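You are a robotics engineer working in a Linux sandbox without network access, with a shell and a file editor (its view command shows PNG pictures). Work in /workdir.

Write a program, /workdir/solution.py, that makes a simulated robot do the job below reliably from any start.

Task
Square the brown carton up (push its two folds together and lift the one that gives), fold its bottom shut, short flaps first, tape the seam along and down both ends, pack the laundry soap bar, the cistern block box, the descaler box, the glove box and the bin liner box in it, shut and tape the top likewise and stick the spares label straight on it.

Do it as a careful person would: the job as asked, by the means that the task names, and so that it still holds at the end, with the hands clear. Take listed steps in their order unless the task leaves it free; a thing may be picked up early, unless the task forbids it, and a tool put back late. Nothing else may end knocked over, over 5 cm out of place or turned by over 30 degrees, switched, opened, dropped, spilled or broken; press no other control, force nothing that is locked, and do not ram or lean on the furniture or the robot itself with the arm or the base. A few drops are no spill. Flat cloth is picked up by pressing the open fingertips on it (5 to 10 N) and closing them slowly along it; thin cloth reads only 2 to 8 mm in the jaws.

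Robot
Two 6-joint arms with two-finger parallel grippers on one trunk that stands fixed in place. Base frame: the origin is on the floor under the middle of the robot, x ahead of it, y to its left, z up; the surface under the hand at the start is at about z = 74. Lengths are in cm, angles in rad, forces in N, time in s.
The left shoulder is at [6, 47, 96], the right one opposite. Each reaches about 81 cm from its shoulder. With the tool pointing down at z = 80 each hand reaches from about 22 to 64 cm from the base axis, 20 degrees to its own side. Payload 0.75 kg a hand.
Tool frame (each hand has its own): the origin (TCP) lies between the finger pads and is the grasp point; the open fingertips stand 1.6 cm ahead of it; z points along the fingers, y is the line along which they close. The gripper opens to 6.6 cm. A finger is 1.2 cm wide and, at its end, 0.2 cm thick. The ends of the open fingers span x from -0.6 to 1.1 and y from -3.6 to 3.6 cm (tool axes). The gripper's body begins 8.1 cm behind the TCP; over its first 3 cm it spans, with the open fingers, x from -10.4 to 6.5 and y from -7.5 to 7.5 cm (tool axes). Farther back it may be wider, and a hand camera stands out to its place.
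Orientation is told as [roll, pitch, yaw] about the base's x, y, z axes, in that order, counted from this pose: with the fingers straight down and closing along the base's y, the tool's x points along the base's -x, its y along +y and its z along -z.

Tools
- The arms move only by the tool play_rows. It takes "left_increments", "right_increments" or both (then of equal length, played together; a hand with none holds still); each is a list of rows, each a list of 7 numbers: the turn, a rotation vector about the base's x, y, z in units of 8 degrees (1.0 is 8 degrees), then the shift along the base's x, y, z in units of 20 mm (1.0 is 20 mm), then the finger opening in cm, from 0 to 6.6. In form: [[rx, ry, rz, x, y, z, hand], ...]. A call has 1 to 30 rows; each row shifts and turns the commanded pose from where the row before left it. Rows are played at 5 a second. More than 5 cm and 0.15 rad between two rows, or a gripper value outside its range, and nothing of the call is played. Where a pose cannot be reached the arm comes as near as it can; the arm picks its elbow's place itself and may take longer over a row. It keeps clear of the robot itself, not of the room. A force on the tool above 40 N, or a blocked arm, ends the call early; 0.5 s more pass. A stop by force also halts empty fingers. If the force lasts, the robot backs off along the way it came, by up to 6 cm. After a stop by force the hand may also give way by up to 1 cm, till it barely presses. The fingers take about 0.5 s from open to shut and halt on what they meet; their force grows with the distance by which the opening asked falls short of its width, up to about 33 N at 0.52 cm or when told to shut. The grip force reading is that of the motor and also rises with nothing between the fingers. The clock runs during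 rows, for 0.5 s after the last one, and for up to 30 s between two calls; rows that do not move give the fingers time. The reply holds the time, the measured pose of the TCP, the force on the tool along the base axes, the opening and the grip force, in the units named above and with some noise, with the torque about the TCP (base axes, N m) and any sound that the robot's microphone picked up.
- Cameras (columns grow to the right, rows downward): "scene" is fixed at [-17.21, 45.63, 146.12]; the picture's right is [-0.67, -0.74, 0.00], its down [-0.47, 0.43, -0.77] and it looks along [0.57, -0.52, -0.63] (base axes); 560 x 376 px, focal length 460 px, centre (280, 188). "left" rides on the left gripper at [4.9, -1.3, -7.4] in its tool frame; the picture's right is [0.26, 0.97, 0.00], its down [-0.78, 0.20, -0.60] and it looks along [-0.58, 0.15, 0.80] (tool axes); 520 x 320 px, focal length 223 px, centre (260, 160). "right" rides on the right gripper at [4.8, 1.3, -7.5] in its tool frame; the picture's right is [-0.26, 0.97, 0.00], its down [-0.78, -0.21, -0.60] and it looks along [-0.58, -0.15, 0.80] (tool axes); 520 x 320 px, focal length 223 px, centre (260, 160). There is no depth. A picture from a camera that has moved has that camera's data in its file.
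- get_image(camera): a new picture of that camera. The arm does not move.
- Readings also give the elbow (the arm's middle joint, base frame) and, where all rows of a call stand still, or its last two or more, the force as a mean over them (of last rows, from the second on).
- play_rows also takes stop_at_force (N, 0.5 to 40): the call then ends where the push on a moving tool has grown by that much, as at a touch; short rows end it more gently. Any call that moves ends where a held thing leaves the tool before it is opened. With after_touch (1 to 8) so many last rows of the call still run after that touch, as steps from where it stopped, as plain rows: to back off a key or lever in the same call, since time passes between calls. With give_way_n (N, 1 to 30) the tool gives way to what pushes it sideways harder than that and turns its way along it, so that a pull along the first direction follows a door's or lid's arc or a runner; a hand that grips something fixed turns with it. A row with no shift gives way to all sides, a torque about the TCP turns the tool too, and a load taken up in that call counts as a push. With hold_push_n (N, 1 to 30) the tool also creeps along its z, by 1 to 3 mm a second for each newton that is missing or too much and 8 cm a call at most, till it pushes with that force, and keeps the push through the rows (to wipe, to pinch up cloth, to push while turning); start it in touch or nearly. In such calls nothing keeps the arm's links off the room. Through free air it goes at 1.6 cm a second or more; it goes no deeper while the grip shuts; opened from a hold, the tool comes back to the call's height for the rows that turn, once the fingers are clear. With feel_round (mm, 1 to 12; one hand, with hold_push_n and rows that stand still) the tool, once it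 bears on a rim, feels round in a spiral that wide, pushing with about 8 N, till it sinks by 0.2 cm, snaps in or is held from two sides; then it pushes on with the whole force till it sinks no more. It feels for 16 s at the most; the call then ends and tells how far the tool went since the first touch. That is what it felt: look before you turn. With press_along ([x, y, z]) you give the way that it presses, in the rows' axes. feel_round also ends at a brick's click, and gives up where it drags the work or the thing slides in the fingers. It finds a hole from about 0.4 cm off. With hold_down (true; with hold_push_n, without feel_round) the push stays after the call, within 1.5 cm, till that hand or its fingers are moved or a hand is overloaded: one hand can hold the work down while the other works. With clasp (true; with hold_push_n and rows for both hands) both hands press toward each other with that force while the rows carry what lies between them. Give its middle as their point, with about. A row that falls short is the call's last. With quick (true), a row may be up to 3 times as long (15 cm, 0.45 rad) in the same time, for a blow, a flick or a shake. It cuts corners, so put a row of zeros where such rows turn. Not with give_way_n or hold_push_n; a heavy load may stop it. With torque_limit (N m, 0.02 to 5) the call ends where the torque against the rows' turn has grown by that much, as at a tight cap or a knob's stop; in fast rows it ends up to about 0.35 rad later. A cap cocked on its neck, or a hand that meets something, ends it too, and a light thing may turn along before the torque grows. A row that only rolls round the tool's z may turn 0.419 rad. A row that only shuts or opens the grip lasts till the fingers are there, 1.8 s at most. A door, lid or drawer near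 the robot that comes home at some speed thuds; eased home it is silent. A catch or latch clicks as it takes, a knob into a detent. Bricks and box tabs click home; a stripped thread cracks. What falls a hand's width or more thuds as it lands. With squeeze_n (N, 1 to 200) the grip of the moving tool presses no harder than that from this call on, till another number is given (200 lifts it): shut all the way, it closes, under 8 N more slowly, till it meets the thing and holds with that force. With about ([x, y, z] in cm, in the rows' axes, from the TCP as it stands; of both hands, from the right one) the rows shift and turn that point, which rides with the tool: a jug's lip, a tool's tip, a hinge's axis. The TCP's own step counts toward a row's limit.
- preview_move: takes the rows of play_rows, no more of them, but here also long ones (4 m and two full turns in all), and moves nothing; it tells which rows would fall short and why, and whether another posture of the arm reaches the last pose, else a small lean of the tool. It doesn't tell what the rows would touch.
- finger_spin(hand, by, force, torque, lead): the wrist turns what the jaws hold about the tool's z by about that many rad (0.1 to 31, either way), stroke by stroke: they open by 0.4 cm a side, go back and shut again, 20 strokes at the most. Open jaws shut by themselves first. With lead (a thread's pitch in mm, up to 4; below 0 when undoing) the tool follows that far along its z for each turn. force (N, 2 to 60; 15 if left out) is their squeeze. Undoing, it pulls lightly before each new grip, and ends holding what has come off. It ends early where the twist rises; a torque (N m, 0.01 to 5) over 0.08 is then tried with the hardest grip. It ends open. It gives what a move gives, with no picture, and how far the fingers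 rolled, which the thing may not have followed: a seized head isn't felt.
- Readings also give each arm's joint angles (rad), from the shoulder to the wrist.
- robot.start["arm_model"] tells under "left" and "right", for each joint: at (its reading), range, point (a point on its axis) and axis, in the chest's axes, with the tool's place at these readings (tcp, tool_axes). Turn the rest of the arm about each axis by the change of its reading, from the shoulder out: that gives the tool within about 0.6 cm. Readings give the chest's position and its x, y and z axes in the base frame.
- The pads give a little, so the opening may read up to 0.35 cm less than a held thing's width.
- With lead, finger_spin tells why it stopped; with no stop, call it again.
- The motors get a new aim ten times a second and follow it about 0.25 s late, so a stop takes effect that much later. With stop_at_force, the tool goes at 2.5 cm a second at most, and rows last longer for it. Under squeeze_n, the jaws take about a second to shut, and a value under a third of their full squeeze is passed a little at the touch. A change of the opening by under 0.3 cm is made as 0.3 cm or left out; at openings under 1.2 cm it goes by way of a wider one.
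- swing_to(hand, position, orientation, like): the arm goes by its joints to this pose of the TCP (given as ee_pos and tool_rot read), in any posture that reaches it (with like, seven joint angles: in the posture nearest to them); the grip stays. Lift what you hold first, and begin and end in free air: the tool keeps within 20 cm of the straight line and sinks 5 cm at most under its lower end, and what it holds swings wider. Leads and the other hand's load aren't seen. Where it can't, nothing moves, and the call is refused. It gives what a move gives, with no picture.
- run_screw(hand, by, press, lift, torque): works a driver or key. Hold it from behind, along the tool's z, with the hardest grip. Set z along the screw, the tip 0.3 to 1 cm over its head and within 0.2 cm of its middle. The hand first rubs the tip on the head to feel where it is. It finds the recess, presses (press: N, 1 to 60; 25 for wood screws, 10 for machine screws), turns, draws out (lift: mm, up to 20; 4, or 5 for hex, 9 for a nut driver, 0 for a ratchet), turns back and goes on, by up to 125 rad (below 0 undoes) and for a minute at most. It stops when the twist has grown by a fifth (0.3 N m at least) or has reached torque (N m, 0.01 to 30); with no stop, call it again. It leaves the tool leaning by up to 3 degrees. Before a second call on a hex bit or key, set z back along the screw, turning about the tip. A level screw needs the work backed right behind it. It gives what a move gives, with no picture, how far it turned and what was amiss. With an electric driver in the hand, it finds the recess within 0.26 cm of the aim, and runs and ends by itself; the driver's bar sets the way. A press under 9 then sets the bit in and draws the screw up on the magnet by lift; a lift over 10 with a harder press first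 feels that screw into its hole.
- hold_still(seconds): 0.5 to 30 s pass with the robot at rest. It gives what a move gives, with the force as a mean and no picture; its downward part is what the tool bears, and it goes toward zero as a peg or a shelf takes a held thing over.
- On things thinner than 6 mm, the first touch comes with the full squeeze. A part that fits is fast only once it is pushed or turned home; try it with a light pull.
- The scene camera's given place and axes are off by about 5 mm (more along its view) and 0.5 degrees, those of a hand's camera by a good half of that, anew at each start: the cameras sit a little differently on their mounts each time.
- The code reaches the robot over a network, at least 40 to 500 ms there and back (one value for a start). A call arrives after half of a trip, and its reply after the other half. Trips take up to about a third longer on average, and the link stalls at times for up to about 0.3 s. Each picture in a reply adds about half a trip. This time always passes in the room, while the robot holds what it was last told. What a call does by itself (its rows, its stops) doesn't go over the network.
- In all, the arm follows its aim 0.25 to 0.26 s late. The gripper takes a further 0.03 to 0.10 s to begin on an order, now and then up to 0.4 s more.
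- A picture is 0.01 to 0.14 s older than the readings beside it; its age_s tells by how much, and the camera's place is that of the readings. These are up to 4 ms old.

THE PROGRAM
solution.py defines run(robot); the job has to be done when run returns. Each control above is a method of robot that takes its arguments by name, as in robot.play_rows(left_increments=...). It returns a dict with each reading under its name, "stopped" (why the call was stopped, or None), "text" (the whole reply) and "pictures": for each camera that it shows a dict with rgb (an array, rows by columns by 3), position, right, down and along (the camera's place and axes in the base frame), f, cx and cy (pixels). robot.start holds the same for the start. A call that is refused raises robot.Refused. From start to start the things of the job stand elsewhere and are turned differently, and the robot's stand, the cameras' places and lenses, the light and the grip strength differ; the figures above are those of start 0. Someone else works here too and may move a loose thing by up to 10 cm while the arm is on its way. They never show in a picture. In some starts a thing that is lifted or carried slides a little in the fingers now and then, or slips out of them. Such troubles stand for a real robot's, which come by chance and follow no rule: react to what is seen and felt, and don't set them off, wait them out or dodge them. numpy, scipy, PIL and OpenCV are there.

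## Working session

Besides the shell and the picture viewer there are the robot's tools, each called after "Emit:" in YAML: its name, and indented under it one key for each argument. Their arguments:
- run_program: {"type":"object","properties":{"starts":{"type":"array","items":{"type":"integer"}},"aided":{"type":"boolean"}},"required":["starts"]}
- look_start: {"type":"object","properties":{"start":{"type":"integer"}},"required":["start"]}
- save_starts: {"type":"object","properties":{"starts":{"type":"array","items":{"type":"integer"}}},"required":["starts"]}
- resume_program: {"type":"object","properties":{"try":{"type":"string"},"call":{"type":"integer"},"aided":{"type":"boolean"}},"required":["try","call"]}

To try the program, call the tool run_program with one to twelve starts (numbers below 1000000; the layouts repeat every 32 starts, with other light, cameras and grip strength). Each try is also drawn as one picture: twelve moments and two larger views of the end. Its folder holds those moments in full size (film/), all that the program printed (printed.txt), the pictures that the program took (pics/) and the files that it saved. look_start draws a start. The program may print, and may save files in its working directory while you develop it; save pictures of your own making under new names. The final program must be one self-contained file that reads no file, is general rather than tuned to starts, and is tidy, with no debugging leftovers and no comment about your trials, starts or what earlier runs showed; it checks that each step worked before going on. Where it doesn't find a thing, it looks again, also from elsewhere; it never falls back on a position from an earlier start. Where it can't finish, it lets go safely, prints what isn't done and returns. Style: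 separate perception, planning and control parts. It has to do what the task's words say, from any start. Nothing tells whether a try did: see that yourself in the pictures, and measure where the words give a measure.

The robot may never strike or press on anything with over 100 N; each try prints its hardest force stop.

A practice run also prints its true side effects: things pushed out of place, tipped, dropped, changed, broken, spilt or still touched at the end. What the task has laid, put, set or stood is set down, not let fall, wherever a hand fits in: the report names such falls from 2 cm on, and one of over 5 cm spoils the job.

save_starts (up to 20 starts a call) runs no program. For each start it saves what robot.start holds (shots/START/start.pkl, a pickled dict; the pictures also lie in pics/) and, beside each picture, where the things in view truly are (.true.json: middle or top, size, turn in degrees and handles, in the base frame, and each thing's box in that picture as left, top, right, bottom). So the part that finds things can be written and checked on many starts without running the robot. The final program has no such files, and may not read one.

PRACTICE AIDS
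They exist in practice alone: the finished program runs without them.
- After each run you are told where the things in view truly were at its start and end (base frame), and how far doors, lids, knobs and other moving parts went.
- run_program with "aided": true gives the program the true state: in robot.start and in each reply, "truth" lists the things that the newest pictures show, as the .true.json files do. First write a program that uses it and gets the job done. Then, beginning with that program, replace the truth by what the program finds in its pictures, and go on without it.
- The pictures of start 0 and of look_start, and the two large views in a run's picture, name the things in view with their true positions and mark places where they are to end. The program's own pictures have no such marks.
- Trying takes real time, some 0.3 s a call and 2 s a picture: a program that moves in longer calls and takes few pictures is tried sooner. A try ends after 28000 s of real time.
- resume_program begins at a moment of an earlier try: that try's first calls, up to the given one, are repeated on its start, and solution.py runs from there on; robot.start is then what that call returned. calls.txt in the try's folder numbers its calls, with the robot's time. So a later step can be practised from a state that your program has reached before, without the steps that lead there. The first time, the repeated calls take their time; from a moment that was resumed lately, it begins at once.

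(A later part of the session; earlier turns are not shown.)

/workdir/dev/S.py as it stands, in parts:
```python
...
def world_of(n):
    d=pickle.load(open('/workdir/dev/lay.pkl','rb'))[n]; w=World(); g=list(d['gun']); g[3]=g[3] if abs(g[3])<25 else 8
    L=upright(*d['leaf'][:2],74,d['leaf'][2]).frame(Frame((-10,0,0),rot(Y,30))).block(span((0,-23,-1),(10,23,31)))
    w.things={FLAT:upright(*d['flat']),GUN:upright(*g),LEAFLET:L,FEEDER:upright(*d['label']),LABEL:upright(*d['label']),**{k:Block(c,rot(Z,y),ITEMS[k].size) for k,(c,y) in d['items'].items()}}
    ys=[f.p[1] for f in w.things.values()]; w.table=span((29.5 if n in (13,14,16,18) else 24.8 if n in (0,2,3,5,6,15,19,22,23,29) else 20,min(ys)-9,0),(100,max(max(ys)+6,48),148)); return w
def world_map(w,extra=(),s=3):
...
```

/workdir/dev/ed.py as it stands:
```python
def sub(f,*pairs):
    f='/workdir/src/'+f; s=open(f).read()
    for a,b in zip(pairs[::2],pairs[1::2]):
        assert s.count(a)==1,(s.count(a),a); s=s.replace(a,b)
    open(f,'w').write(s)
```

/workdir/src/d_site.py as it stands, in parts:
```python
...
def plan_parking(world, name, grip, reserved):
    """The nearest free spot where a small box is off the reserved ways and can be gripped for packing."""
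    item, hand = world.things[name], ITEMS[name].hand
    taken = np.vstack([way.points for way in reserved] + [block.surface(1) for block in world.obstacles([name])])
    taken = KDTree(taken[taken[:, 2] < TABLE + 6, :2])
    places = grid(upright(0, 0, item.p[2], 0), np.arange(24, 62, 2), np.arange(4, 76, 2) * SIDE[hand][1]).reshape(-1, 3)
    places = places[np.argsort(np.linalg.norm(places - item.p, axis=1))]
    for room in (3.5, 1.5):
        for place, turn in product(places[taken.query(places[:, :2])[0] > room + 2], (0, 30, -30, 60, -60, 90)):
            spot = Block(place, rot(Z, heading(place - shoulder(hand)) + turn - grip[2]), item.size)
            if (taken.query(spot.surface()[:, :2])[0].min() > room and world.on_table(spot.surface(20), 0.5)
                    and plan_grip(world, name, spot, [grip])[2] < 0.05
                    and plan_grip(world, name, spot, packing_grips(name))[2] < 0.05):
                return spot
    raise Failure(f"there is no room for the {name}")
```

View /workdir/v/a.png

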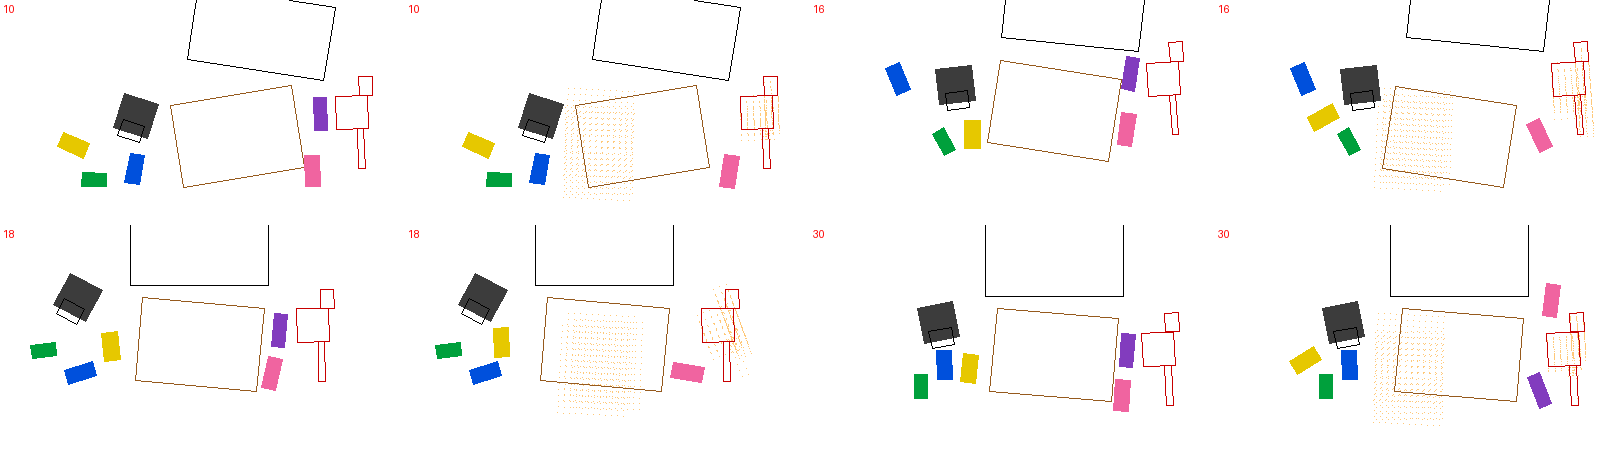

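```bash
cd /workdir && export OMP_NUM_THREADS=1 && sed -i 's/min(ys)-9,0/min(ys)-22,0/' dev/S.py && PYTHONPATH=dev python3 - <<'E'
from ed import sub
sub('d_site.py','np.arange(4, 76, 2)','np.arange(4, 82, 2)')
E
python3 dev/plantest.py 10 16 18 30 | cut -c1-120; dev/all
```

```text
10 t6 glo>4 bin(-2, 15)!4.9[f0.34 h8.6 tape gu0.2]>25 sk0 0.0 gt0 work:1.4[f0.23 h9.3 plat1.0 label f0.7] top:1.0[f0.40 
16 t10 slide(inf) [ 48. -23.]-99>[ 39.5 -20. ]-99 1.5 lau>19 glo>27 bin(-2, 30)!0.1[f0.23 h6.3 tape gu1.2]>26 sk0 0.0 gt
18 t6 lau>5 glo>32 bin(-2, 30)!0.2[f0.23 h6.3 tape gu1.1]>27 sk0 0.0 gt19 top:1.0[f0.40 h9.6 plat0.8] |
30 t5 lau>23 glo>26 bin(-2, 15)!3.3[f0.27 h8.6 tape gu0.4]>17 sk12 0.0 gt0 top:1.0[f0.40 h9.6 plat0.8] |
```

Emit:
run_program:
  starts: [56,57,59,60,61,62,45,46,47,48,55,52]
  aided: true

```text
start 56: the program ran to its end; ended at 1912 s after 699 calls; force stops 0; side effects: none; picture: runs/138_start56/film.png
truly, at the start (base frame, cm): laundry soap bar middle [26.6, 13.0, 75.7], turned -8.0 degrees; brown carton inside top [33.8, -2.5, 82.8], turned -90.0 degrees; cistern block box middle [41.4, 36.3, 75.5], turned 147.0 degrees; descaler box middle [24.2, 32.4, 75.8], turned -104.0 degrees; glove box middle [29.8, -36.8, 75.9], turned -173.0 degrees; bin liner box middle [45.0, -37.8, 76.0], turned -2.0 degrees; spares label middle [47.0, 23.0, 81.5], turned -90.0 degrees; brown carton back wall middle [38.5, -19.5, 75.2], turned to 178.0 degrees (shut 90.0, open 0.0); brown carton back top flap middle [48.1, -19.5, 75.2], turned to 0.0 degrees (shut 90.0, open 0.0); brown carton back bottom flap middle [28.9, -19.5, 75.2], turned to 0.0 degrees (shut 90.0, open 0.0); label feeder middle [49.6, 23.0, 77.7], turned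 -90.0 degrees; brown carton left wall middle [38.5, 1.0, 74.9], turned to 2.0 degrees (shut 90.0, open 0.0); brown carton front top flap middle [48.1, -2.5, 74.2], turned to 0.0 degrees (shut 90.0, open 0.0); brown carton front bottom flap middle [28.9, -2.5, 74.2], turned to 0.0 degrees (shut 90.0, open 0.0); brown carton left top flap middle [47.7, 1.0, 74.9], turned to 0.0 degrees (shut 90.0, open 0.0); brown carton left bottom flap middle [29.3, 1.0, 74.9], turned to 0.0 degrees (shut 90.0, open 0.0)
truly, at the end (base frame, cm): brown carton middle [40.1, 2.1, 79.5], turned -2.0 degrees; spares label middle [40.6, -3.3, 85.0], turned -91.0 degrees; red tape gun middle [41.5, -50.7, 76.9], turned 19.0 degrees; label feeder middle [49.6, 23.0, 77.7], turned -90.0 degrees; brown carton back wall middle [40.3, -15.3, 79.5], turned to 92.2 degrees (shut 90.0, open 0.0); brown carton back top flap middle [40.4, -11.0, 84.8], turned to 90.2 degrees (shut 90.0, open 0.0); brown carton left top flap middle [32.4, -6.2, 84.4], turned to 90.0 degrees (shut 90.0, open 0.0)
truly, parts that move: brown carton back wall turns from 90 (shut) to 0 (open) degrees: 178 at the start, 45 to 178 on the way, 92.2 at the end; brown carton back top flap turns from 90 (shut) to 0 (open) degrees: 0 at the start, -1.7 to 90.3 on the way, 90.2 at the end; brown carton back bottom flap turns from 90 (shut) to 0 (open) degrees: 0 at the start, -0.6 to 90.3 on the way, 90 at the end; brown carton left wall turns from 90 (shut) to 0 (open) degrees: 2 at the start, 2 to 135 on the way, 87.8 at the end; brown carton front top flap turns from 90 (shut) to 0 (open) degrees: 0 at the start, -1.4 to 90.3 on the way, 90.3 at the end; brown carton front bottom flap turns from 90 (shut) to 0 (open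) degrees: 0 at the start, -0.9 to 90.3 on the way, 90.2 at the end; brown carton left top flap turns from 90 (shut) to 0 (open) degrees: 0 at the start, 0 to 128.1 on the way, 90 at the end; brown carton left bottom flap turns from 90 (shut) to 0 (open) degrees: 0 at the start, 0 to 134.5 on the way, 89.8 at the end

start 57: the program ran to its end; ended at 2037 s after 830 calls; force stops 0; side effects: sp gun on the floor; sp carton back top is still touched; sp carton front top is still touched; picture: runs/138_start57/film.png
truly, at the start (base frame, cm): laundry soap bar middle [30.0, 10.5, 75.7], turned -2.0 degrees; brown carton inside top [48.8, -3.2, 82.8], turned -177.0 degrees; cistern block box middle [27.9, 18.9, 75.5], turned 166.0 degrees; descaler box middle [32.2, 35.5, 75.8], turned -151.0 degrees; glove box middle [30.0, -42.8, 75.9], turned 1.0 degrees; bin liner box middle [42.8, -37.8, 76.0], turned 51.0 degrees; spares label middle [47.0, 18.0, 81.5], turned -90.0 degrees; label feeder middle [49.6, 18.0, 77.7], turned -90.0 degrees; brown carton back bottom flap middle [31.6, 1.0, 75.2], turned to 0.0 degrees (shut 90.0, open 0.0); brown carton back top flap middle [32.5, -18.3, 75.2], turned to 0.0 degrees (shut 90.0, open 0.0); brown carton front bottom flap middle [48.6, 1.7, 74.2], turned to 0.0 degrees (shut 90.0, open 0.0); brown carton front top flap middle [49.5, -17.5, 74.2], turned to 0.0 degrees (shut 90.0, open 0.0); brown carton left top flap middle [53.0, -17.0, 74.9], turned to 0.0 degrees (shut 90.0, open 0.0); brown carton left bottom flap middle [52.1, 1.5, 74.9], turned to 0.0 degrees (shut 90.0, open 0.0); brown carton back wall middle [32.1, -8.7, 75.2], turned to 178.0 degrees (shut 90.0, open 0.0); brown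 carton left wall middle [52.5, -7.7, 74.9], turned to 2.0 degrees (shut 90.0, open 0.0)
truly, at the end (base frame, cm): brown carton middle [39.7, 2.2, 79.5], turned 0.0 degrees; spares label middle [47.0, 18.0, 81.5], turned -90.0 degrees; brown carton left top flap middle [32.1, -6.3, 84.4], turned to 89.7 degrees (shut 90.0, open 0.0); brown carton back top flap middle [40.3, -10.9, 84.8], turned to 89.8 degrees (shut 90.0, open 0.0); brown carton front top flap middle [39.7, -2.2, 84.9], turned to 88.8 degrees (shut 90.0, open 0.0); brown carton left wall middle [27.8, -6.5, 79.5], turned to 87.7 degrees (shut 90.0, open 0.0); brown carton back wall middle [40.3, -15.2, 79.5], turned to 92.3 degrees (shut 90.0, open 0.0); brown carton right top flap middle [47.8, -6.7, 84.4], turned to 89.7 degrees (shut 90.0, open 0.0); label feeder middle [49.6, 18.0, 77.7], turned -90.0 degrees; carton leaflet middle [73.4, -16.0, 87.3], turned -90.0 degrees
truly, parts that move: brown carton back bottom flap turns from 90 (shut) to 0 (open) degrees: 0 at the start, -0.7 to 90.3 on the way, 90 at the end; brown carton back top flap turns from 90 (shut) to 0 (open) degrees: 0 at the start, -1.2 to 89.8 on the way, 89.8 at the end; brown carton front bottom flap turns from 90 (shut) to 0 (open) degrees: 0 at the start, -0.6 to 90.3 on the way, 90.2 at the end; brown carton front top flap turns from 90 (shut) to 0 (open) degrees: 0 at the start, -1.4 to 90.2 on the way, 88.8 at the end; brown carton left top flap turns from 90 (shut) to 0 (open) degrees: 0 at the start, -1 to 129.3 on the way, 89.7 at the end; brown carton left bottom flap turns from 90 (shut) to 0 (open) degrees: 0 at the start, 0 to 137 on the way, 89.7 at the end; brown carton back wall turns from 90 (shut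) to 0 (open) degrees: 178 at the start, 45 to 178 on the way, 92.3 at the end; brown carton left wall turns from 90 (shut) to 0 (open) degrees: 2 at the start, 2 to 135 on the way, 87.7 at the end

start 59: the program ran to its end; ended at 1897 s after 706 calls; force stops 0; side effects: none; picture: runs/138_start59/film.png
truly, at the start (base frame, cm): brown carton middle [40.8, 0.1, 74.2], turned -86.0 degrees; laundry soap bar middle [27.1, 15.0, 75.7], turned 1.0 degrees; brown carton inside top [36.1, -0.2, 82.8], turned -86.0 degrees; cistern block box middle [32.1, 24.6, 75.5], turned -15.0 degrees; descaler box middle [26.7, 36.7, 75.8], turned -66.0 degrees; glove box middle [42.5, -35.2, 75.9], turned -6.0 degrees; bin liner box middle [57.1, -34.7, 76.0], turned 1.0 degrees; spares label middle [44.9, 27.8, 81.5], turned -73.0 degrees; label feeder middle [47.4, 28.5, 77.7], turned -73.0 degrees; brown carton back bottom flap middle [32.3, -17.5, 75.2], turned to 0.0 degrees (shut 90.0, open 0.0); brown carton back wall middle [41.9, -16.9, 75.2], turned to 178.0 degrees (shut 90.0, open 0.0); brown carton front bottom flap middle [31.2, -0.5, 74.2], turned to 0.0 degrees (shut 90.0, open 0.0); brown carton left bottom flap middle [31.3, 3.0, 74.9], turned to 0.0 degrees (shut 90.0, open 0.0); brown carton left wall middle [40.6, 3.6, 74.9], turned to 2.0 degrees (shut 90.0, open 0.0); brown carton back top flap middle [51.5, -16.2, 75.2], turned to 0.0 degrees (shut 90.0, open 0.0); brown carton left top flap middle [49.8, 4.2, 74.9], turned to 0.0 degrees (shut 90.0, open 0.0)
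truly, at the end (base frame, cm): brown carton middle [40.5, 1.6, 79.5], turned -4.0 degrees; spares label middle [40.4, -4.1, 85.0], turned -93.0 degrees; red tape gun middle [39.0, -52.9, 76.9], turned 17.0 degrees; label feeder middle [47.4, 28.5, 77.7], turned -73.0 degrees; brown carton back wall middle [40.1, -15.7, 79.5], turned to 92.2 degrees (shut 90.0, open 0.0); brown carton back top flap middle [40.3, -11.4, 84.8], turned to 90.1 degrees (shut 90.0, open 0.0); brown carton left top flap middle [32.4, -6.4, 84.4], turned to 90.0 degrees (shut 90.0, open 0.0)
truly, parts that move: brown carton back bottom flap turns from 90 (shut) to 0 (open) degrees: 0 at the start, -2.1 to 90.3 on the way, 90 at the end; brown carton back wall turns from 90 (shut) to 0 (open) degrees: 178 at the start, 45 to 178 on the way, 92.2 at the end; brown carton front bottom flap turns from 90 (shut) to 0 (open) degrees: 0 at the start, -0.3 to 90.3 on the way, 90 at the end; brown carton left bottom flap turns from 90 (shut) to 0 (open) degrees: 0 at the start, 0 to 132.9 on the way, 89.7 at the end; brown carton left wall turns from 90 (shut) to 0 (open) degrees: 2 at the start, 2 to 135 on the way, 87.8 at the end; brown carton back top flap turns from 90 (shut) to 0 (open) degrees: 0 at the start, -1.8 to 90.3 on the way, 90.1 at the end; brown carton left top flap turns from 90 (shut) to 0 (open) degrees: 0 at the start, -0.9 to 128.9 on the way, 90 at the end; brown carton front top flap turns from 90 (shut) to 0 (open) degrees: 0 at the start, -1.2 to 90.3 on the way, 90.2 at the end

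start 60: the program ran to its end; ended at 2350 s after 822 calls; force stops 1, the hardest at 48 N; side effects: sp carton front top is still touched; sp gun is still touched; picture: runs/138_start60/film.png
truly, at the start (base frame, cm): laundry soap bar middle [34.3, 13.4, 75.7], turned -2.0 degrees; brown carton inside top [33.8, -12.5, 82.8], turned -90.0 degrees; cistern block box middle [44.1, 25.2, 75.5], turned -36.0 degrees; descaler box middle [27.1, 31.1, 75.8], turned -104.0 degrees; glove box middle [30.0, -47.8, 75.9], turned 1.0 degrees; bin liner box middle [45.0, -47.8, 76.0], turned -2.0 degrees; spares label middle [47.0, 13.0, 81.5], turned -90.0 degrees; brown carton back wall middle [38.5, -29.5, 75.2], turned to 178.0 degrees (shut 90.0, open 0.0); brown carton right wall middle [38.5, -33.0, 74.5], turned to 2.0 degrees (shut 90.0, open 0.0); brown carton back top flap middle [48.1, -29.5, 75.2], turned to 0.0 degrees (shut 90.0, open 0.0); brown carton right top flap middle [47.7, -33.0, 74.5], turned to -0.0 degrees (shut 90.0, open 0.0); brown carton back bottom flap middle [28.9, -29.5, 75.2], turned to 0.0 degrees (shut 90.0, open 0.0); brown carton right bottom flap middle [29.3, -33.0, 74.5], turned to -0.0 degrees (shut 90.0, open 0.0); brown carton left bottom flap middle [29.3, -9.0, 74.9], turned to 0.0 degrees (shut 90.0, open 0.0); brown carton left wall middle [38.5, -9.0, 74.9], turned to 2.0 degrees (shut 90.0, open 0.0); brown carton front bottom flap middle [28.9, -12.5, 74.2], turned to 0.0 degrees (shut 90.0, open 0.0)
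truly, at the end (base frame, cm): brown carton middle [38.1, 6.0, 83.1], turned -2.0 degrees; spares label middle [47.0, 13.0, 81.5], turned -90.0 degrees; brown carton front top flap middle [39.2, 1.4, 88.1], turned to 90.0 degrees (shut 90.0, open 0.0); brown carton left top flap middle [31.6, -2.5, 89.5], turned to 89.7 degrees (shut 90.0, open 0.0); red tape gun middle [57.0, -9.7, 99.1], turned 76.0 degrees; brown carton left wall middle [26.2, -2.3, 85.8], turned to 87.8 degrees (shut 90.0, open 0.0); brown carton back top flap middle [39.5, -7.3, 87.6], turned to 89.6 degrees (shut 90.0, open 0.0); brown carton right top flap middle [46.9, -3.3, 85.5], turned to 89.7 degrees (shut 90.0, open 0.0); brown carton back wall middle [38.0, -11.3, 82.2], turned to 92.2 degrees (shut 90.0, open 0.0); label feeder middle [49.6, 13.0, 77.7], turned -90.0 degrees; carton leaflet middle [73.4, -21.0, 87.3], turned -90.0 degrees
truly, parts that move: brown carton back wall turns from 90 (shut) to 0 (open) degrees: 178 at the start, 45 to 178 on the way, 92.2 at the end; brown carton right wall turns from 90 (shut) to 0 (open) degrees: 2 at the start, 2 to 135 on the way, 87.8 at the end; brown carton back top flap turns from 90 (shut) to 0 (open) degrees: 0 at the start, -1.7 to 90.3 on the way, 89.6 at the end; brown carton right top flap turns from 90 (shut) to 0 (open) degrees: -0 at the start, -0 to 127.4 on the way, 89.7 at the end; brown carton back bottom flap turns from 90 (shut) to 0 (open) degrees: 0 at the start, -2.3 to 90.3 on the way, 90.1 at the end; brown carton right bottom flap turns from 90 (shut) to 0 (open) degrees: -0 at the start, -0.2 to 134.5 on the way, 89.8 at the end; brown carton left bottom flap turns from 90 (shut) to 0 (open) degrees: 0 at the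 start, 0 to 135.4 on the way, 89.7 at the end; brown carton left wall turns from 90 (shut) to 0 (open) degrees: 2 at the start, 2 to 135 on the way, 87.8 at the end

start 61: the program ran to its end; ended at 1863 s after 699 calls; force stops 0; side effects: none; picture: runs/138_start61/film.png
truly, at the start (base frame, cm): brown carton middle [45.2, -7.2, 74.2], turned -92.0 degrees; laundry soap bar middle [44.3, 12.4, 75.7], turned -33.0 degrees; brown carton inside top [40.5, -7.0, 82.8], turned -92.0 degrees; cistern block box middle [34.6, 14.7, 75.5], turned 89.0 degrees; descaler box middle [39.9, 26.8, 75.8], turned 166.0 degrees; glove box middle [32.3, -41.8, 75.9], turned -16.0 degrees; bin liner box middle [51.0, -41.8, 76.0], turned 2.0 degrees; spares label middle [59.5, 14.8, 81.5], turned -69.0 degrees; brown carton back bottom flap middle [35.0, -23.9, 75.2], turned to 0.0 degrees (shut 90.0, open 0.0); brown carton back wall middle [44.7, -24.2, 75.2], turned to 178.0 degrees (shut 90.0, open 0.0); brown carton left bottom flap middle [36.1, -3.4, 74.9], turned to 0.0 degrees (shut 90.0, open 0.0); brown carton front bottom flap middle [35.6, -6.9, 74.2], turned to 0.0 degrees (shut 90.0, open 0.0); brown carton back top flap middle [54.3, -24.5, 75.2], turned to 0.0 degrees (shut 90.0, open 0.0); brown carton left wall middle [45.3, -3.7, 74.9], turned to 2.0 degrees (shut 90.0, open 0.0); brown carton front top flap middle [54.9, -7.5, 74.2], turned to 0.0 degrees (shut 90.0, open 0.0); brown carton left top flap middle [54.6, -4.0, 74.9], turned to 0.0 degrees (shut 90.0, open 0.0)
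truly, at the end (base frame, cm): brown carton middle [40.5, 2.6, 79.5], turned -3.0 degrees; spares label middle [40.0, -2.9, 85.0], turned -93.0 degrees; red tape gun middle [48.4, -59.2, 76.9], turned 22.0 degrees; brown carton back wall middle [40.2, -14.7, 79.5], turned to 92.2 degrees (shut 90.0, open 0.0); brown carton back top flap middle [40.4, -10.4, 84.8], turned to 90.1 degrees (shut 90.0, open 0.0); brown carton left top flap middle [32.5, -5.4, 84.4], turned to 89.9 degrees (shut 90.0, open 0.0)
truly, parts that move: brown carton back bottom flap turns from 90 (shut) to 0 (open) degrees: 0 at the start, -2.3 to 90.3 on the way, 90 at the end; brown carton back wall turns from 90 (shut) to 0 (open) degrees: 178 at the start, 45 to 178 on the way, 92.2 at the end; brown carton left bottom flap turns from 90 (shut) to 0 (open) degrees: 0 at the start, 0 to 134.7 on the way, 89.7 at the end; brown carton front bottom flap turns from 90 (shut) to 0 (open) degrees: 0 at the start, -1.5 to 90.3 on the way, 90 at the end; brown carton back top flap turns from 90 (shut) to 0 (open) degrees: 0 at the start, -1.6 to 90.3 on the way, 90.1 at the end; brown carton left wall turns from 90 (shut) to 0 (open) degrees: 2 at the start, 2 to 135 on the way, 87.8 at the end; brown carton front top flap turns from 90 (shut) to 0 (open) degrees: 0 at the start, -1.2 to 90.3 on the way, 90.2 at the end; brown carton left top flap turns from 90 (shut) to 0 (open) degrees: 0 at the start, -0.7 to 129.6 on the way, 89.9 at the end

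start 62: the program ran to its end; ended at 1868 s after 740 calls; force stops 0; side effects: none; picture: runs/138_start62/film.png
truly, at the start (base frame, cm): brown carton middle [42.5, -14.8, 74.2], turned -95.0 degrees; laundry soap bar middle [37.3, 5.0, 75.7], turned -6.0 degrees; brown carton inside top [37.8, -14.4, 82.8], turned -95.0 degrees; cistern block box middle [38.5, 13.3, 75.5], turned 1.0 degrees; descaler box middle [31.3, 21.3, 75.8], turned 0.0 degrees; glove box middle [28.3, -45.9, 75.9], turned -4.0 degrees; bin liner box middle [43.4, -47.6, 76.0], turned -4.0 degrees; spares label middle [50.3, 14.8, 81.5], turned -79.0 degrees; brown carton back wall middle [41.0, -31.7, 75.2], turned to 178.0 degrees (shut 90.0, open 0.0); brown carton back top flap middle [50.6, -32.5, 75.2], turned to 0.0 degrees (shut 90.0, open 0.0); brown carton back bottom flap middle [31.4, -30.9, 75.2], turned to 0.0 degrees (shut 90.0, open 0.0); brown carton left bottom flap middle [33.6, -10.5, 74.9], turned to 0.0 degrees (shut 90.0, open 0.0); red tape gun middle [39.4, -59.6, 76.9], turned 5.0 degrees; label feeder middle [52.9, 15.3, 77.7], turned -79.0 degrees; brown carton left wall middle [42.8, -11.3, 74.9], turned to 2.0 degrees (shut 90.0, open 0.0); brown carton front bottom flap middle [32.9, -13.9, 74.2], turned to 0.0 degrees (shut 90.0, open 0.0)
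truly, at the end (base frame, cm): brown carton middle [42.1, 2.2, 79.5], turned -4.0 degrees; spares label middle [42.3, -3.0, 85.0], turned -93.0 degrees; red tape gun middle [39.8, -60.0, 76.9], turned 5.0 degrees; brown carton back wall middle [41.5, -15.2, 79.5], turned to 92.2 degrees (shut 90.0, open 0.0); brown carton back top flap middle [41.8, -10.9, 84.8], turned to 90.1 degrees (shut 90.0, open 0.0)
truly, parts that move: brown carton back wall turns from 90 (shut) to 0 (open) degrees: 178 at the start, 45 to 178 on the way, 92.2 at the end; brown carton back top flap turns from 90 (shut) to 0 (open) degrees: 0 at the start, -1.5 to 90.3 on the way, 90.1 at the end; brown carton back bottom flap turns from 90 (shut) to 0 (open) degrees: 0 at the start, -4.5 to 90.3 on the way, 90 at the end; brown carton left bottom flap turns from 90 (shut) to 0 (open) degrees: 0 at the start, -0.8 to 136.2 on the way, 89.7 at the end; brown carton left wall turns from 90 (shut) to 0 (open) degrees: 2 at the start, 2 to 135 on the way, 87.8 at the end; brown carton front bottom flap turns from 90 (shut) to 0 (open) degrees: 0 at the start, -0.1 to 90.3 on the way, 90 at the end; brown carton left top flap turns from 90 (shut) to 0 (open) degrees: 0 at the start, -0.9 to 128.8 on the way, 90 at the end; brown carton front top flap turns from 90 (shut) to 0 (open) degrees: 0 at the start, -1.5 to 90.3 on the way, 90.3 at the end

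start 45: the program ran to its end; ended at 2050 s after 725 calls; force stops 0; side effects: none; picture: runs/138_start45/film.png
truly, at the start (base frame, cm): brown carton middle [43.7, -0.1, 74.2], turned -95.0 degrees; laundry soap bar middle [50.8, 20.6, 75.7], turned -175.0 degrees; brown carton inside top [39.0, 0.3, 82.8], turned -95.0 degrees; cistern block box middle [53.3, 31.7, 75.5], turned 3.0 degrees; descaler box middle [41.0, 39.2, 75.8], turned 173.0 degrees; glove box middle [43.3, -32.2, 75.9], turned -3.0 degrees; bin liner box middle [58.6, -32.6, 76.0], turned 1.0 degrees; spares label middle [65.0, 26.9, 81.5], turned -97.0 degrees; brown carton back bottom flap middle [32.8, -16.2, 75.2], turned to 0.0 degrees (shut 90.0, open 0.0); brown carton right bottom flap middle [32.9, -19.8, 74.5], turned to -0.0 degrees (shut 90.0, open 0.0); brown carton back wall middle [42.4, -17.0, 75.2], turned to 178.0 degrees (shut 90.0, open 0.0); brown carton front bottom flap middle [34.1, 0.7, 74.2], turned to 0.0 degrees (shut 90.0, open 0.0); brown carton left bottom flap middle [34.8, 4.2, 74.9], turned to 0.0 degrees (shut 90.0, open 0.0); brown carton left wall middle [44.0, 3.4, 74.9], turned to 2.0 degrees (shut 90.0, open 0.0); brown carton back top flap middle [52.0, -17.8, 75.2], turned to 0.0 degrees (shut 90.0, open 0.0); brown carton right top flap middle [51.3, -21.2, 74.5], turned to -0.0 degrees (shut 90.0, open 0.0)
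truly, at the end (base frame, cm): brown carton middle [41.1, 2.0, 79.5], turned -4.0 degrees; spares label middle [40.8, -3.8, 85.0], turned -93.0 degrees; brown carton back wall middle [40.5, -15.4, 79.5], turned to 92.2 degrees (shut 90.0, open 0.0); brown carton back top flap middle [40.8, -11.1, 84.8], turned to 90.1 degrees (shut 90.0, open 0.0); red tape gun middle [59.4, -49.0, 76.9], turned -21.0 degrees; brown carton left top flap middle [33.0, -6.0, 84.4], turned to 90.0 degrees (shut 90.0, open 0.0)
truly, parts that move: brown carton back bottom flap turns from 90 (shut) to 0 (open) degrees: 0 at the start, -0.6 to 90.3 on the way, 90.1 at the end; brown carton right bottom flap turns from 90 (shut) to 0 (open) degrees: -0 at the start, -0.2 to 135.3 on the way, 89.8 at the end; brown carton back wall turns from 90 (shut) to 0 (open) degrees: 178 at the start, 45 to 178 on the way, 92.2 at the end; brown carton front bottom flap turns from 90 (shut) to 0 (open) degrees: 0 at the start, -0.1 to 90.3 on the way, 90 at the end; brown carton left bottom flap turns from 90 (shut) to 0 (open) degrees: 0 at the start, 0 to 136.3 on the way, 89.7 at the end; brown carton left wall turns from 90 (shut) to 0 (open) degrees: 2 at the start, 2 to 135 on the way, 87.8 at the end; brown carton back top flap turns from 90 (shut) to 0 (open) degrees: 0 at the start, -1.5 to 90.3 on the way, 90.1 at the end; brown carton right top flap turns from 90 (shut) to 0 (open) degrees: -0 at the start, -0 to 125.7 on the way, 90 at the end

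start 46: the program ran to its end; ended at 2087 s after 746 calls; force stops 0; side effects: none; picture: runs/138_start46/film.png
truly, at the start (base frame, cm): brown carton middle [45.1, -4.2, 74.2], turned -84.0 degrees; laundry soap bar middle [40.0, 16.4, 75.7], turned -21.0 degrees; brown carton inside top [40.4, -4.7, 82.8], turned -84.0 degrees; cistern block box middle [49.1, 40.6, 75.5], turned -62.0 degrees; descaler box middle [36.6, 42.1, 75.8], turned -1.0 degrees; glove box middle [41.3, -36.7, 75.9], turned 7.0 degrees; bin liner box middle [60.5, -37.4, 76.0], turned -8.0 degrees; spares label middle [51.8, 19.6, 81.5], turned -91.0 degrees; brown carton back bottom flap middle [37.1, -22.1, 75.2], turned to 0.0 degrees (shut 90.0, open 0.0); brown carton front bottom flap middle [35.5, -5.1, 74.2], turned to 0.0 degrees (shut 90.0, open 0.0); brown carton left bottom flap middle [35.5, -1.6, 74.9], turned to 0.0 degrees (shut 90.0, open 0.0); label feeder middle [54.4, 19.5, 77.7], turned -91.0 degrees; brown carton back wall middle [46.7, -21.1, 75.2], turned to 178.0 degrees (shut 90.0, open 0.0); brown carton left wall middle [44.7, -0.7, 74.9], turned to 2.0 degrees (shut 90.0, open 0.0); brown carton back top flap middle [56.3, -20.2, 75.2], turned to 0.0 degrees (shut 90.0, open 0.0); brown carton front top flap middle [54.7, -3.3, 74.2], turned to 0.0 degrees (shut 90.0, open 0.0)
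truly, at the end (base frame, cm): brown carton middle [39.7, 2.6, 79.5], turned -1.0 degrees; spares label middle [40.0, -3.0, 85.0], turned -89.0 degrees; red tape gun middle [49.6, -52.7, 76.9], turned -13.0 degrees; brown carton back wall middle [39.9, -14.8, 79.5], turned to 91.4 degrees (shut 90.0, open 0.0); brown carton back top flap middle [40.0, -10.5, 84.8], turned to 90.1 degrees (shut 90.0, open 0.0); brown carton left top flap middle [32.0, -5.9, 84.4], turned to 89.8 degrees (shut 90.0, open 0.0)
truly, parts that move: brown carton back bottom flap turns from 90 (shut) to 0 (open) degrees: 0 at the start, -1.7 to 90.3 on the way, 90 at the end; brown carton front bottom flap turns from 90 (shut) to 0 (open) degrees: 0 at the start, -0.2 to 90.3 on the way, 90 at the end; brown carton left bottom flap turns from 90 (shut) to 0 (open) degrees: 0 at the start, 0 to 133.7 on the way, 89.7 at the end; brown carton back wall turns from 90 (shut) to 0 (open) degrees: 178 at the start, 45 to 178 on the way, 91.4 at the end; brown carton left wall turns from 90 (shut) to 0 (open) degrees: 2 at the start, 2 to 135 on the way, 88.6 at the end; brown carton back top flap turns from 90 (shut) to 0 (open) degrees: 0 at the start, -2 to 90.3 on the way, 90.1 at the end; brown carton front top flap turns from 90 (shut) to 0 (open) degrees: 0 at the start, -1.4 to 90.3 on the way, 89.9 at the end; brown carton left top flap turns from 90 (shut) to 0 (open) degrees: 0 at the start, -0.8 to 127.4 on the way, 89.8 at the end

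start 47: the program ran to its end; ended at 1799 s after 694 calls; force stops 0; side effects: none; picture: runs/138_start47/film.png
truly, at the start (base frame, cm): brown carton middle [41.7, -5.9, 74.2], turned -65.0 degrees; laundry soap bar middle [40.5, 34.4, 75.7], turned -8.0 degrees; brown carton inside top [37.5, -7.9, 82.8], turned -65.0 degrees; cistern block box middle [43.8, 17.5, 75.5], turned 105.0 degrees; descaler box middle [33.1, 15.8, 75.8], turned -149.0 degrees; glove box middle [34.5, -40.7, 75.9], turned -17.0 degrees; bin liner box middle [56.4, -38.0, 76.0], turned 28.0 degrees; spares label middle [57.6, 14.2, 81.5], turned -80.0 degrees; brown carton left wall middle [40.2, -2.8, 74.9], turned to 2.0 degrees (shut 90.0, open 0.0); brown carton left bottom flap middle [31.9, -6.7, 74.9], turned to 0.0 degrees (shut 90.0, open 0.0); brown carton left top flap middle [48.6, 1.2, 74.9], turned to 0.0 degrees (shut 90.0, open 0.0); brown carton front bottom flap middle [33.0, -10.0, 74.2], turned to 0.0 degrees (shut 90.0, open 0.0); brown carton back bottom flap middle [40.3, -25.4, 75.2], turned to 0.0 degrees (shut 90.0, open 0.0); brown carton front top flap middle [50.4, -1.8, 74.2], turned to 0.0 degrees (shut 90.0, open 0.0); brown carton back wall middle [49.0, -21.3, 75.2], turned to 178.0 degrees (shut 90.0, open 0.0); label feeder middle [60.2, 14.6, 77.7], turned -80.0 degrees
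truly, at the end (base frame, cm): brown carton middle [41.0, 2.2, 79.5], turned -4.0 degrees; spares label middle [40.6, -3.8, 85.0], turned -94.0 degrees; red tape gun middle [45.0, -57.7, 76.9], turned 8.0 degrees; brown carton back wall middle [40.6, -15.2, 79.5], turned to 92.3 degrees (shut 90.0, open 0.0); brown carton back top flap middle [40.9, -10.9, 84.8], turned to 90.2 degrees (shut 90.0, open 0.0); brown carton left top flap middle [33.0, -5.9, 84.4], turned to 90.0 degrees (shut 90.0, open 0.0)
truly, parts that move: brown carton left wall turns from 90 (shut) to 0 (open) degrees: 2 at the start, 2 to 135 on the way, 87.7 at the end; brown carton left bottom flap turns from 90 (shut) to 0 (open) degrees: 0 at the start, 0 to 136 on the way, 89.7 at the end; brown carton left top flap turns from 90 (shut) to 0 (open) degrees: 0 at the start, -0.6 to 130.5 on the way, 90 at the end; brown carton front bottom flap turns from 90 (shut) to 0 (open) degrees: 0 at the start, -0.8 to 90.3 on the way, 90 at the end; brown carton back bottom flap turns from 90 (shut) to 0 (open) degrees: 0 at the start, -2.5 to 90.3 on the way, 90.1 at the end; brown carton front top flap turns from 90 (shut) to 0 (open) degrees: 0 at the start, -1.4 to 90.3 on the way, 90.3 at the end; brown carton back wall turns from 90 (shut) to 0 (open) degrees: 178 at the start, 45 to 178 on the way, 92.3 at the end; brown carton back top flap turns from 90 (shut) to 0 (open) degrees: 0 at the start, -1.4 to 90.3 on the way, 90.2 at the end

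start 48: the program ran to its end; ended at 2016 s after 801 calls; force stops 0; side effects: none; picture: runs/138_start48/film.png
truly, at the start (base frame, cm): brown carton middle [49.5, -14.8, 74.2], turned -99.0 degrees; laundry soap bar middle [40.3, 4.0, 75.7], turned -179.0 degrees; brown carton inside top [44.8, -14.1, 82.8], turned -99.0 degrees; cistern block box middle [58.8, 28.7, 75.5], turned -158.0 degrees; descaler box middle [37.9, 13.5, 75.8], turned 30.0 degrees; glove box middle [42.0, -47.4, 75.9], turned -8.0 degrees; bin liner box middle [60.6, -48.6, 76.0], turned -9.0 degrees; spares label middle [54.4, 9.3, 81.5], turned -83.0 degrees; brown carton back bottom flap middle [37.3, -30.1, 75.2], turned to 0.0 degrees (shut 90.0, open 0.0); brown carton back wall middle [46.8, -31.6, 75.2], turned to 178.0 degrees (shut 90.0, open 0.0); brown carton front bottom flap middle [39.9, -13.3, 74.2], turned to 0.0 degrees (shut 90.0, open 0.0); brown carton left bottom flap middle [40.9, -9.9, 74.9], turned to 0.0 degrees (shut 90.0, open 0.0); brown carton back top flap middle [56.3, -33.1, 75.2], turned to 0.0 degrees (shut 90.0, open 0.0); brown carton left wall middle [50.0, -11.4, 74.9], turned to 2.0 degrees (shut 90.0, open 0.0); brown carton front top flap middle [59.0, -16.3, 74.2], turned to 0.0 degrees (shut 90.0, open 0.0); brown carton left top flap middle [59.1, -12.8, 74.9], turned to 0.0 degrees (shut 90.0, open 0.0)
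truly, at the end (base frame, cm): brown carton middle [41.1, 0.5, 79.5], turned -2.0 degrees; spares label middle [40.4, -5.1, 85.0], turned -92.0 degrees; brown carton back wall middle [41.0, -16.9, 79.5], turned to 91.5 degrees (shut 90.0, open 0.0); brown carton back top flap middle [41.1, -12.6, 84.8], turned to 90.1 degrees (shut 90.0, open 0.0); red tape gun middle [55.6, -61.5, 76.9], turned 6.0 degrees; brown carton left top flap middle [33.2, -7.9, 84.4], turned to 90.0 degrees (shut 90.0, open 0.0)
truly, parts that move: brown carton back bottom flap turns from 90 (shut) to 0 (open) degrees: 0 at the start, -2.3 to 90.3 on the way, 90.1 at the end; brown carton back wall turns from 90 (shut) to 0 (open) degrees: 178 at the start, 45 to 178 on the way, 91.5 at the end; brown carton front bottom flap turns from 90 (shut) to 0 (open) degrees: 0 at the start, -0.9 to 90.3 on the way, 90.1 at the end; brown carton left bottom flap turns from 90 (shut) to 0 (open) degrees: 0 at the start, 0 to 135 on the way, 89.7 at the end; brown carton back top flap turns from 90 (shut) to 0 (open) degrees: 0 at the start, -1.2 to 90.3 on the way, 90.1 at the end; brown carton left wall turns from 90 (shut) to 0 (open) degrees: 2 at the start, 2 to 135 on the way, 88.5 at the end; brown carton front top flap turns from 90 (shut) to 0 (open) degrees: 0 at the start, -1.4 to 90.3 on the way, 90.3 at the end; brown carton left top flap turns from 90 (shut) to 0 (open) degrees: 0 at the start, -1 to 130.3 on the way, 90 at the end

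start 55: the program ran to its end; ended at 993 s after 377 calls; force stops 0; side effects: none; picture: runs/138_start55/film.png
truly, at the start (base frame, cm): laundry soap bar middle [31.2, 9.9, 75.7], turned -20.0 degrees; brown carton inside top [37.1, -7.8, 82.8], turned -101.0 degrees; cistern block box middle [38.3, 37.2, 75.5], turned 0.0 degrees; descaler box middle [36.1, 21.7, 75.8], turned -80.0 degrees; glove box middle [32.1, -45.2, 75.9], turned 4.0 degrees; bin liner box middle [48.5, -43.8, 76.0], turned 5.0 degrees; spares label middle [48.9, 15.2, 81.5], turned -87.0 degrees; brown carton back wall middle [38.5, -25.3, 75.2], turned to 178.0 degrees (shut 90.0, open 0.0); brown carton back bottom flap middle [29.1, -23.5, 75.2], turned to 0.0 degrees (shut 90.0, open 0.0); brown carton back top flap middle [48.0, -27.1, 75.2], turned to 0.0 degrees (shut 90.0, open 0.0); brown carton front bottom flap middle [32.2, -6.8, 74.2], turned to 0.0 degrees (shut 90.0, open 0.0); brown carton left wall middle [42.4, -5.2, 74.9], turned to 2.0 degrees (shut 90.0, open 0.0); label feeder middle [51.5, 15.4, 77.7], turned -87.0 degrees; brown carton left bottom flap middle [33.3, -3.5, 74.9], turned to 0.0 degrees (shut 90.0, open 0.0); brown carton front top flap middle [51.2, -10.4, 74.2], turned to 0.0 degrees (shut 90.0, open 0.0); brown carton left top flap middle [51.4, -6.9, 74.9], turned to 0.0 degrees (shut 90.0, open 0.0)
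truly, at the end (base frame, cm): brown carton middle [32.8, 1.7, 79.5], turned -4.0 degrees; laundry soap bar middle [56.8, 28.7, 75.7], turned 35.0 degrees; cistern block box middle [38.3, 37.2, 75.5], turned 0.0 degrees; descaler box middle [36.1, 21.7, 75.8], turned -80.0 degrees; glove box middle [32.1, -45.2, 75.9], turned 4.0 degrees; bin liner box middle [48.5, -43.8, 76.0], turned 5.0 degrees; spares label middle [48.9, 15.2, 81.5], turned -87.0 degrees; label feeder middle [51.5, 15.4, 77.7], turned -87.0 degrees; brown carton back top flap middle [32.2, -15.8, 89.1], turned to -1.0 degrees (shut 90.0, open 0.0); red tape gun middle [51.9, -58.1, 76.9], turned 4.0 degrees; brown carton back wall middle [32.2, -15.7, 79.5], turned to 92.2 degrees (shut 90.0, open 0.0); brown carton front top flap middle [32.8, 1.6, 89.1], turned to 1.3 degrees (shut 90.0, open 0.0); brown carton right top flap middle [44.7, -7.8, 88.7], turned to 0.0 degrees (shut 90.0, open 0.0); brown carton left top flap middle [20.4, -6.1, 88.7], turned to 0.1 degrees (shut 90.0, open 0.0); brown carton right wall middle [44.7, -7.9, 79.5], turned to 87.8 degrees (shut 90.0, open 0.0)
truly, parts that move: brown carton back wall turns from 90 (shut) to 0 (open) degrees: 178 at the start, 45 to 178 on the way, 92.2 at the end; brown carton back bottom flap turns from 90 (shut) to 0 (open) degrees: 0 at the start, -2.3 to 90.3 on the way, 90.1 at the end; brown carton back top flap turns from 90 (shut) to 0 (open) degrees: 0 at the start, -1.2 to 2.6 on the way, -1 at the end; brown carton front bottom flap turns from 90 (shut) to 0 (open) degrees: 0 at the start, -1.1 to 90.3 on the way, 90 at the end; brown carton left wall turns from 90 (shut) to 0 (open) degrees: 2 at the start, 2 to 135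 on the way, 87.8 at the end; brown carton left bottom flap turns from 90 (shut) to 0 (open) degrees: 0 at the start, -0.1 to 137.1 on the way, 89.9 at the end; brown carton front top flap turns from 90 (shut) to 0 (open) degrees: 0 at the start, 0 to 3.2 on the way, 1.3 at the end; brown carton left top flap turns from 90 (shut) to 0 (open) degrees: 0 at the start, -0.1 to 0.1 on the way, 0.1 at the end

start 52: the program ran to its end; ended at 2811 s after 998 calls; force stops 0; side effects: none; picture: runs/138_start52/film.png
truly, at the start (base frame, cm): brown carton middle [35.0, -0.4, 74.2], turned -101.0 degrees; laundry soap bar middle [31.8, 22.2, 75.7], turned -26.0 degrees; brown carton inside top [30.3, 0.5, 82.8], turned -101.0 degrees; cistern block box middle [27.4, 36.3, 75.5], turned 111.0 degrees; descaler box middle [38.1, 44.2, 75.8], turned -16.0 degrees; glove box middle [33.3, -33.5, 75.9], turned -20.0 degrees; bin liner box middle [61.3, -32.0, 76.0], turned 21.0 degrees; spares label middle [50.6, 23.2, 81.5], turned -58.0 degrees; brown carton back wall middle [31.9, -17.1, 75.2], turned to 178.0 degrees (shut 90.0, open 0.0); brown carton left wall middle [35.6, 3.1, 74.9], turned to 2.0 degrees (shut 90.0, open 0.0); brown carton back top flap middle [41.3, -18.9, 75.2], turned to 0.0 degrees (shut 90.0, open 0.0); label feeder middle [52.8, 24.6, 77.7], turned -58.0 degrees; brown carton front top flap middle [44.4, -2.2, 74.2], turned to 0.0 degrees (shut 90.0, open 0.0); brown carton back bottom flap middle [22.4, -15.3, 75.2], turned to 0.0 degrees (shut 90.0, open 0.0); brown carton left top flap middle [44.7, 1.4, 74.9], turned to 0.0 degrees (shut 90.0, open 0.0); brown carton front bottom flap middle [25.5, 1.4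, 74.2], turned to 0.0 degrees (shut 90.0, open 0.0)
truly, at the end (base frame, cm): brown carton middle [40.4, 1.9, 79.5], turned -3.0 degrees; spares label middle [39.8, -3.5, 85.1], turned -93.0 degrees; red tape gun middle [44.0, -48.9, 76.9], turned -8.0 degrees; brown carton back wall middle [40.1, -15.4, 79.5], turned to 92.2 degrees (shut 90.0, open 0.0); brown carton back top flap middle [40.4, -11.1, 84.9], turned to 88.9 degrees (shut 90.0, open 0.0); label feeder middle [52.8, 24.6, 77.7], turned -58.0 degrees; brown carton left top flap middle [32.4, -6.2, 84.4], turned to 90.0 degrees (shut 90.0, open 0.0)
truly, parts that move: brown carton back wall turns from 90 (shut) to 0 (open) degrees: 178 at the start, 45 to 178 on the way, 92.2 at the end; brown carton left wall turns from 90 (shut) to 0 (open) degrees: 2 at the start, 2 to 135 on the way, 87.8 at the end; brown carton back top flap turns from 90 (shut) to 0 (open) degrees: 0 at the start, -1.2 to 90.3 on the way, 88.9 at the end; brown carton front top flap turns from 90 (shut) to 0 (open) degrees: 0 at the start, -1.4 to 90.3 on the way, 90.3 at the end; brown carton back bottom flap turns from 90 (shut) to 0 (open) degrees: 0 at the start, -1.8 to 90.3 on the way, 90.1 at the end; brown carton left top flap turns from 90 (shut) to 0 (open) degrees: 0 at the start, -0.6 to 128.3 on the way, 90 at the end; brown carton front bottom flap turns from 90 (shut) to 0 (open) degrees: 0 at the start, -0.6 to 90.3 on the way, 90.2 at the end; brown carton left bottom flap turns from 90 (shut) to 0 (open) degrees: 0 at the start, 0 to 135.9 on the way, 89.8 at the end
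```

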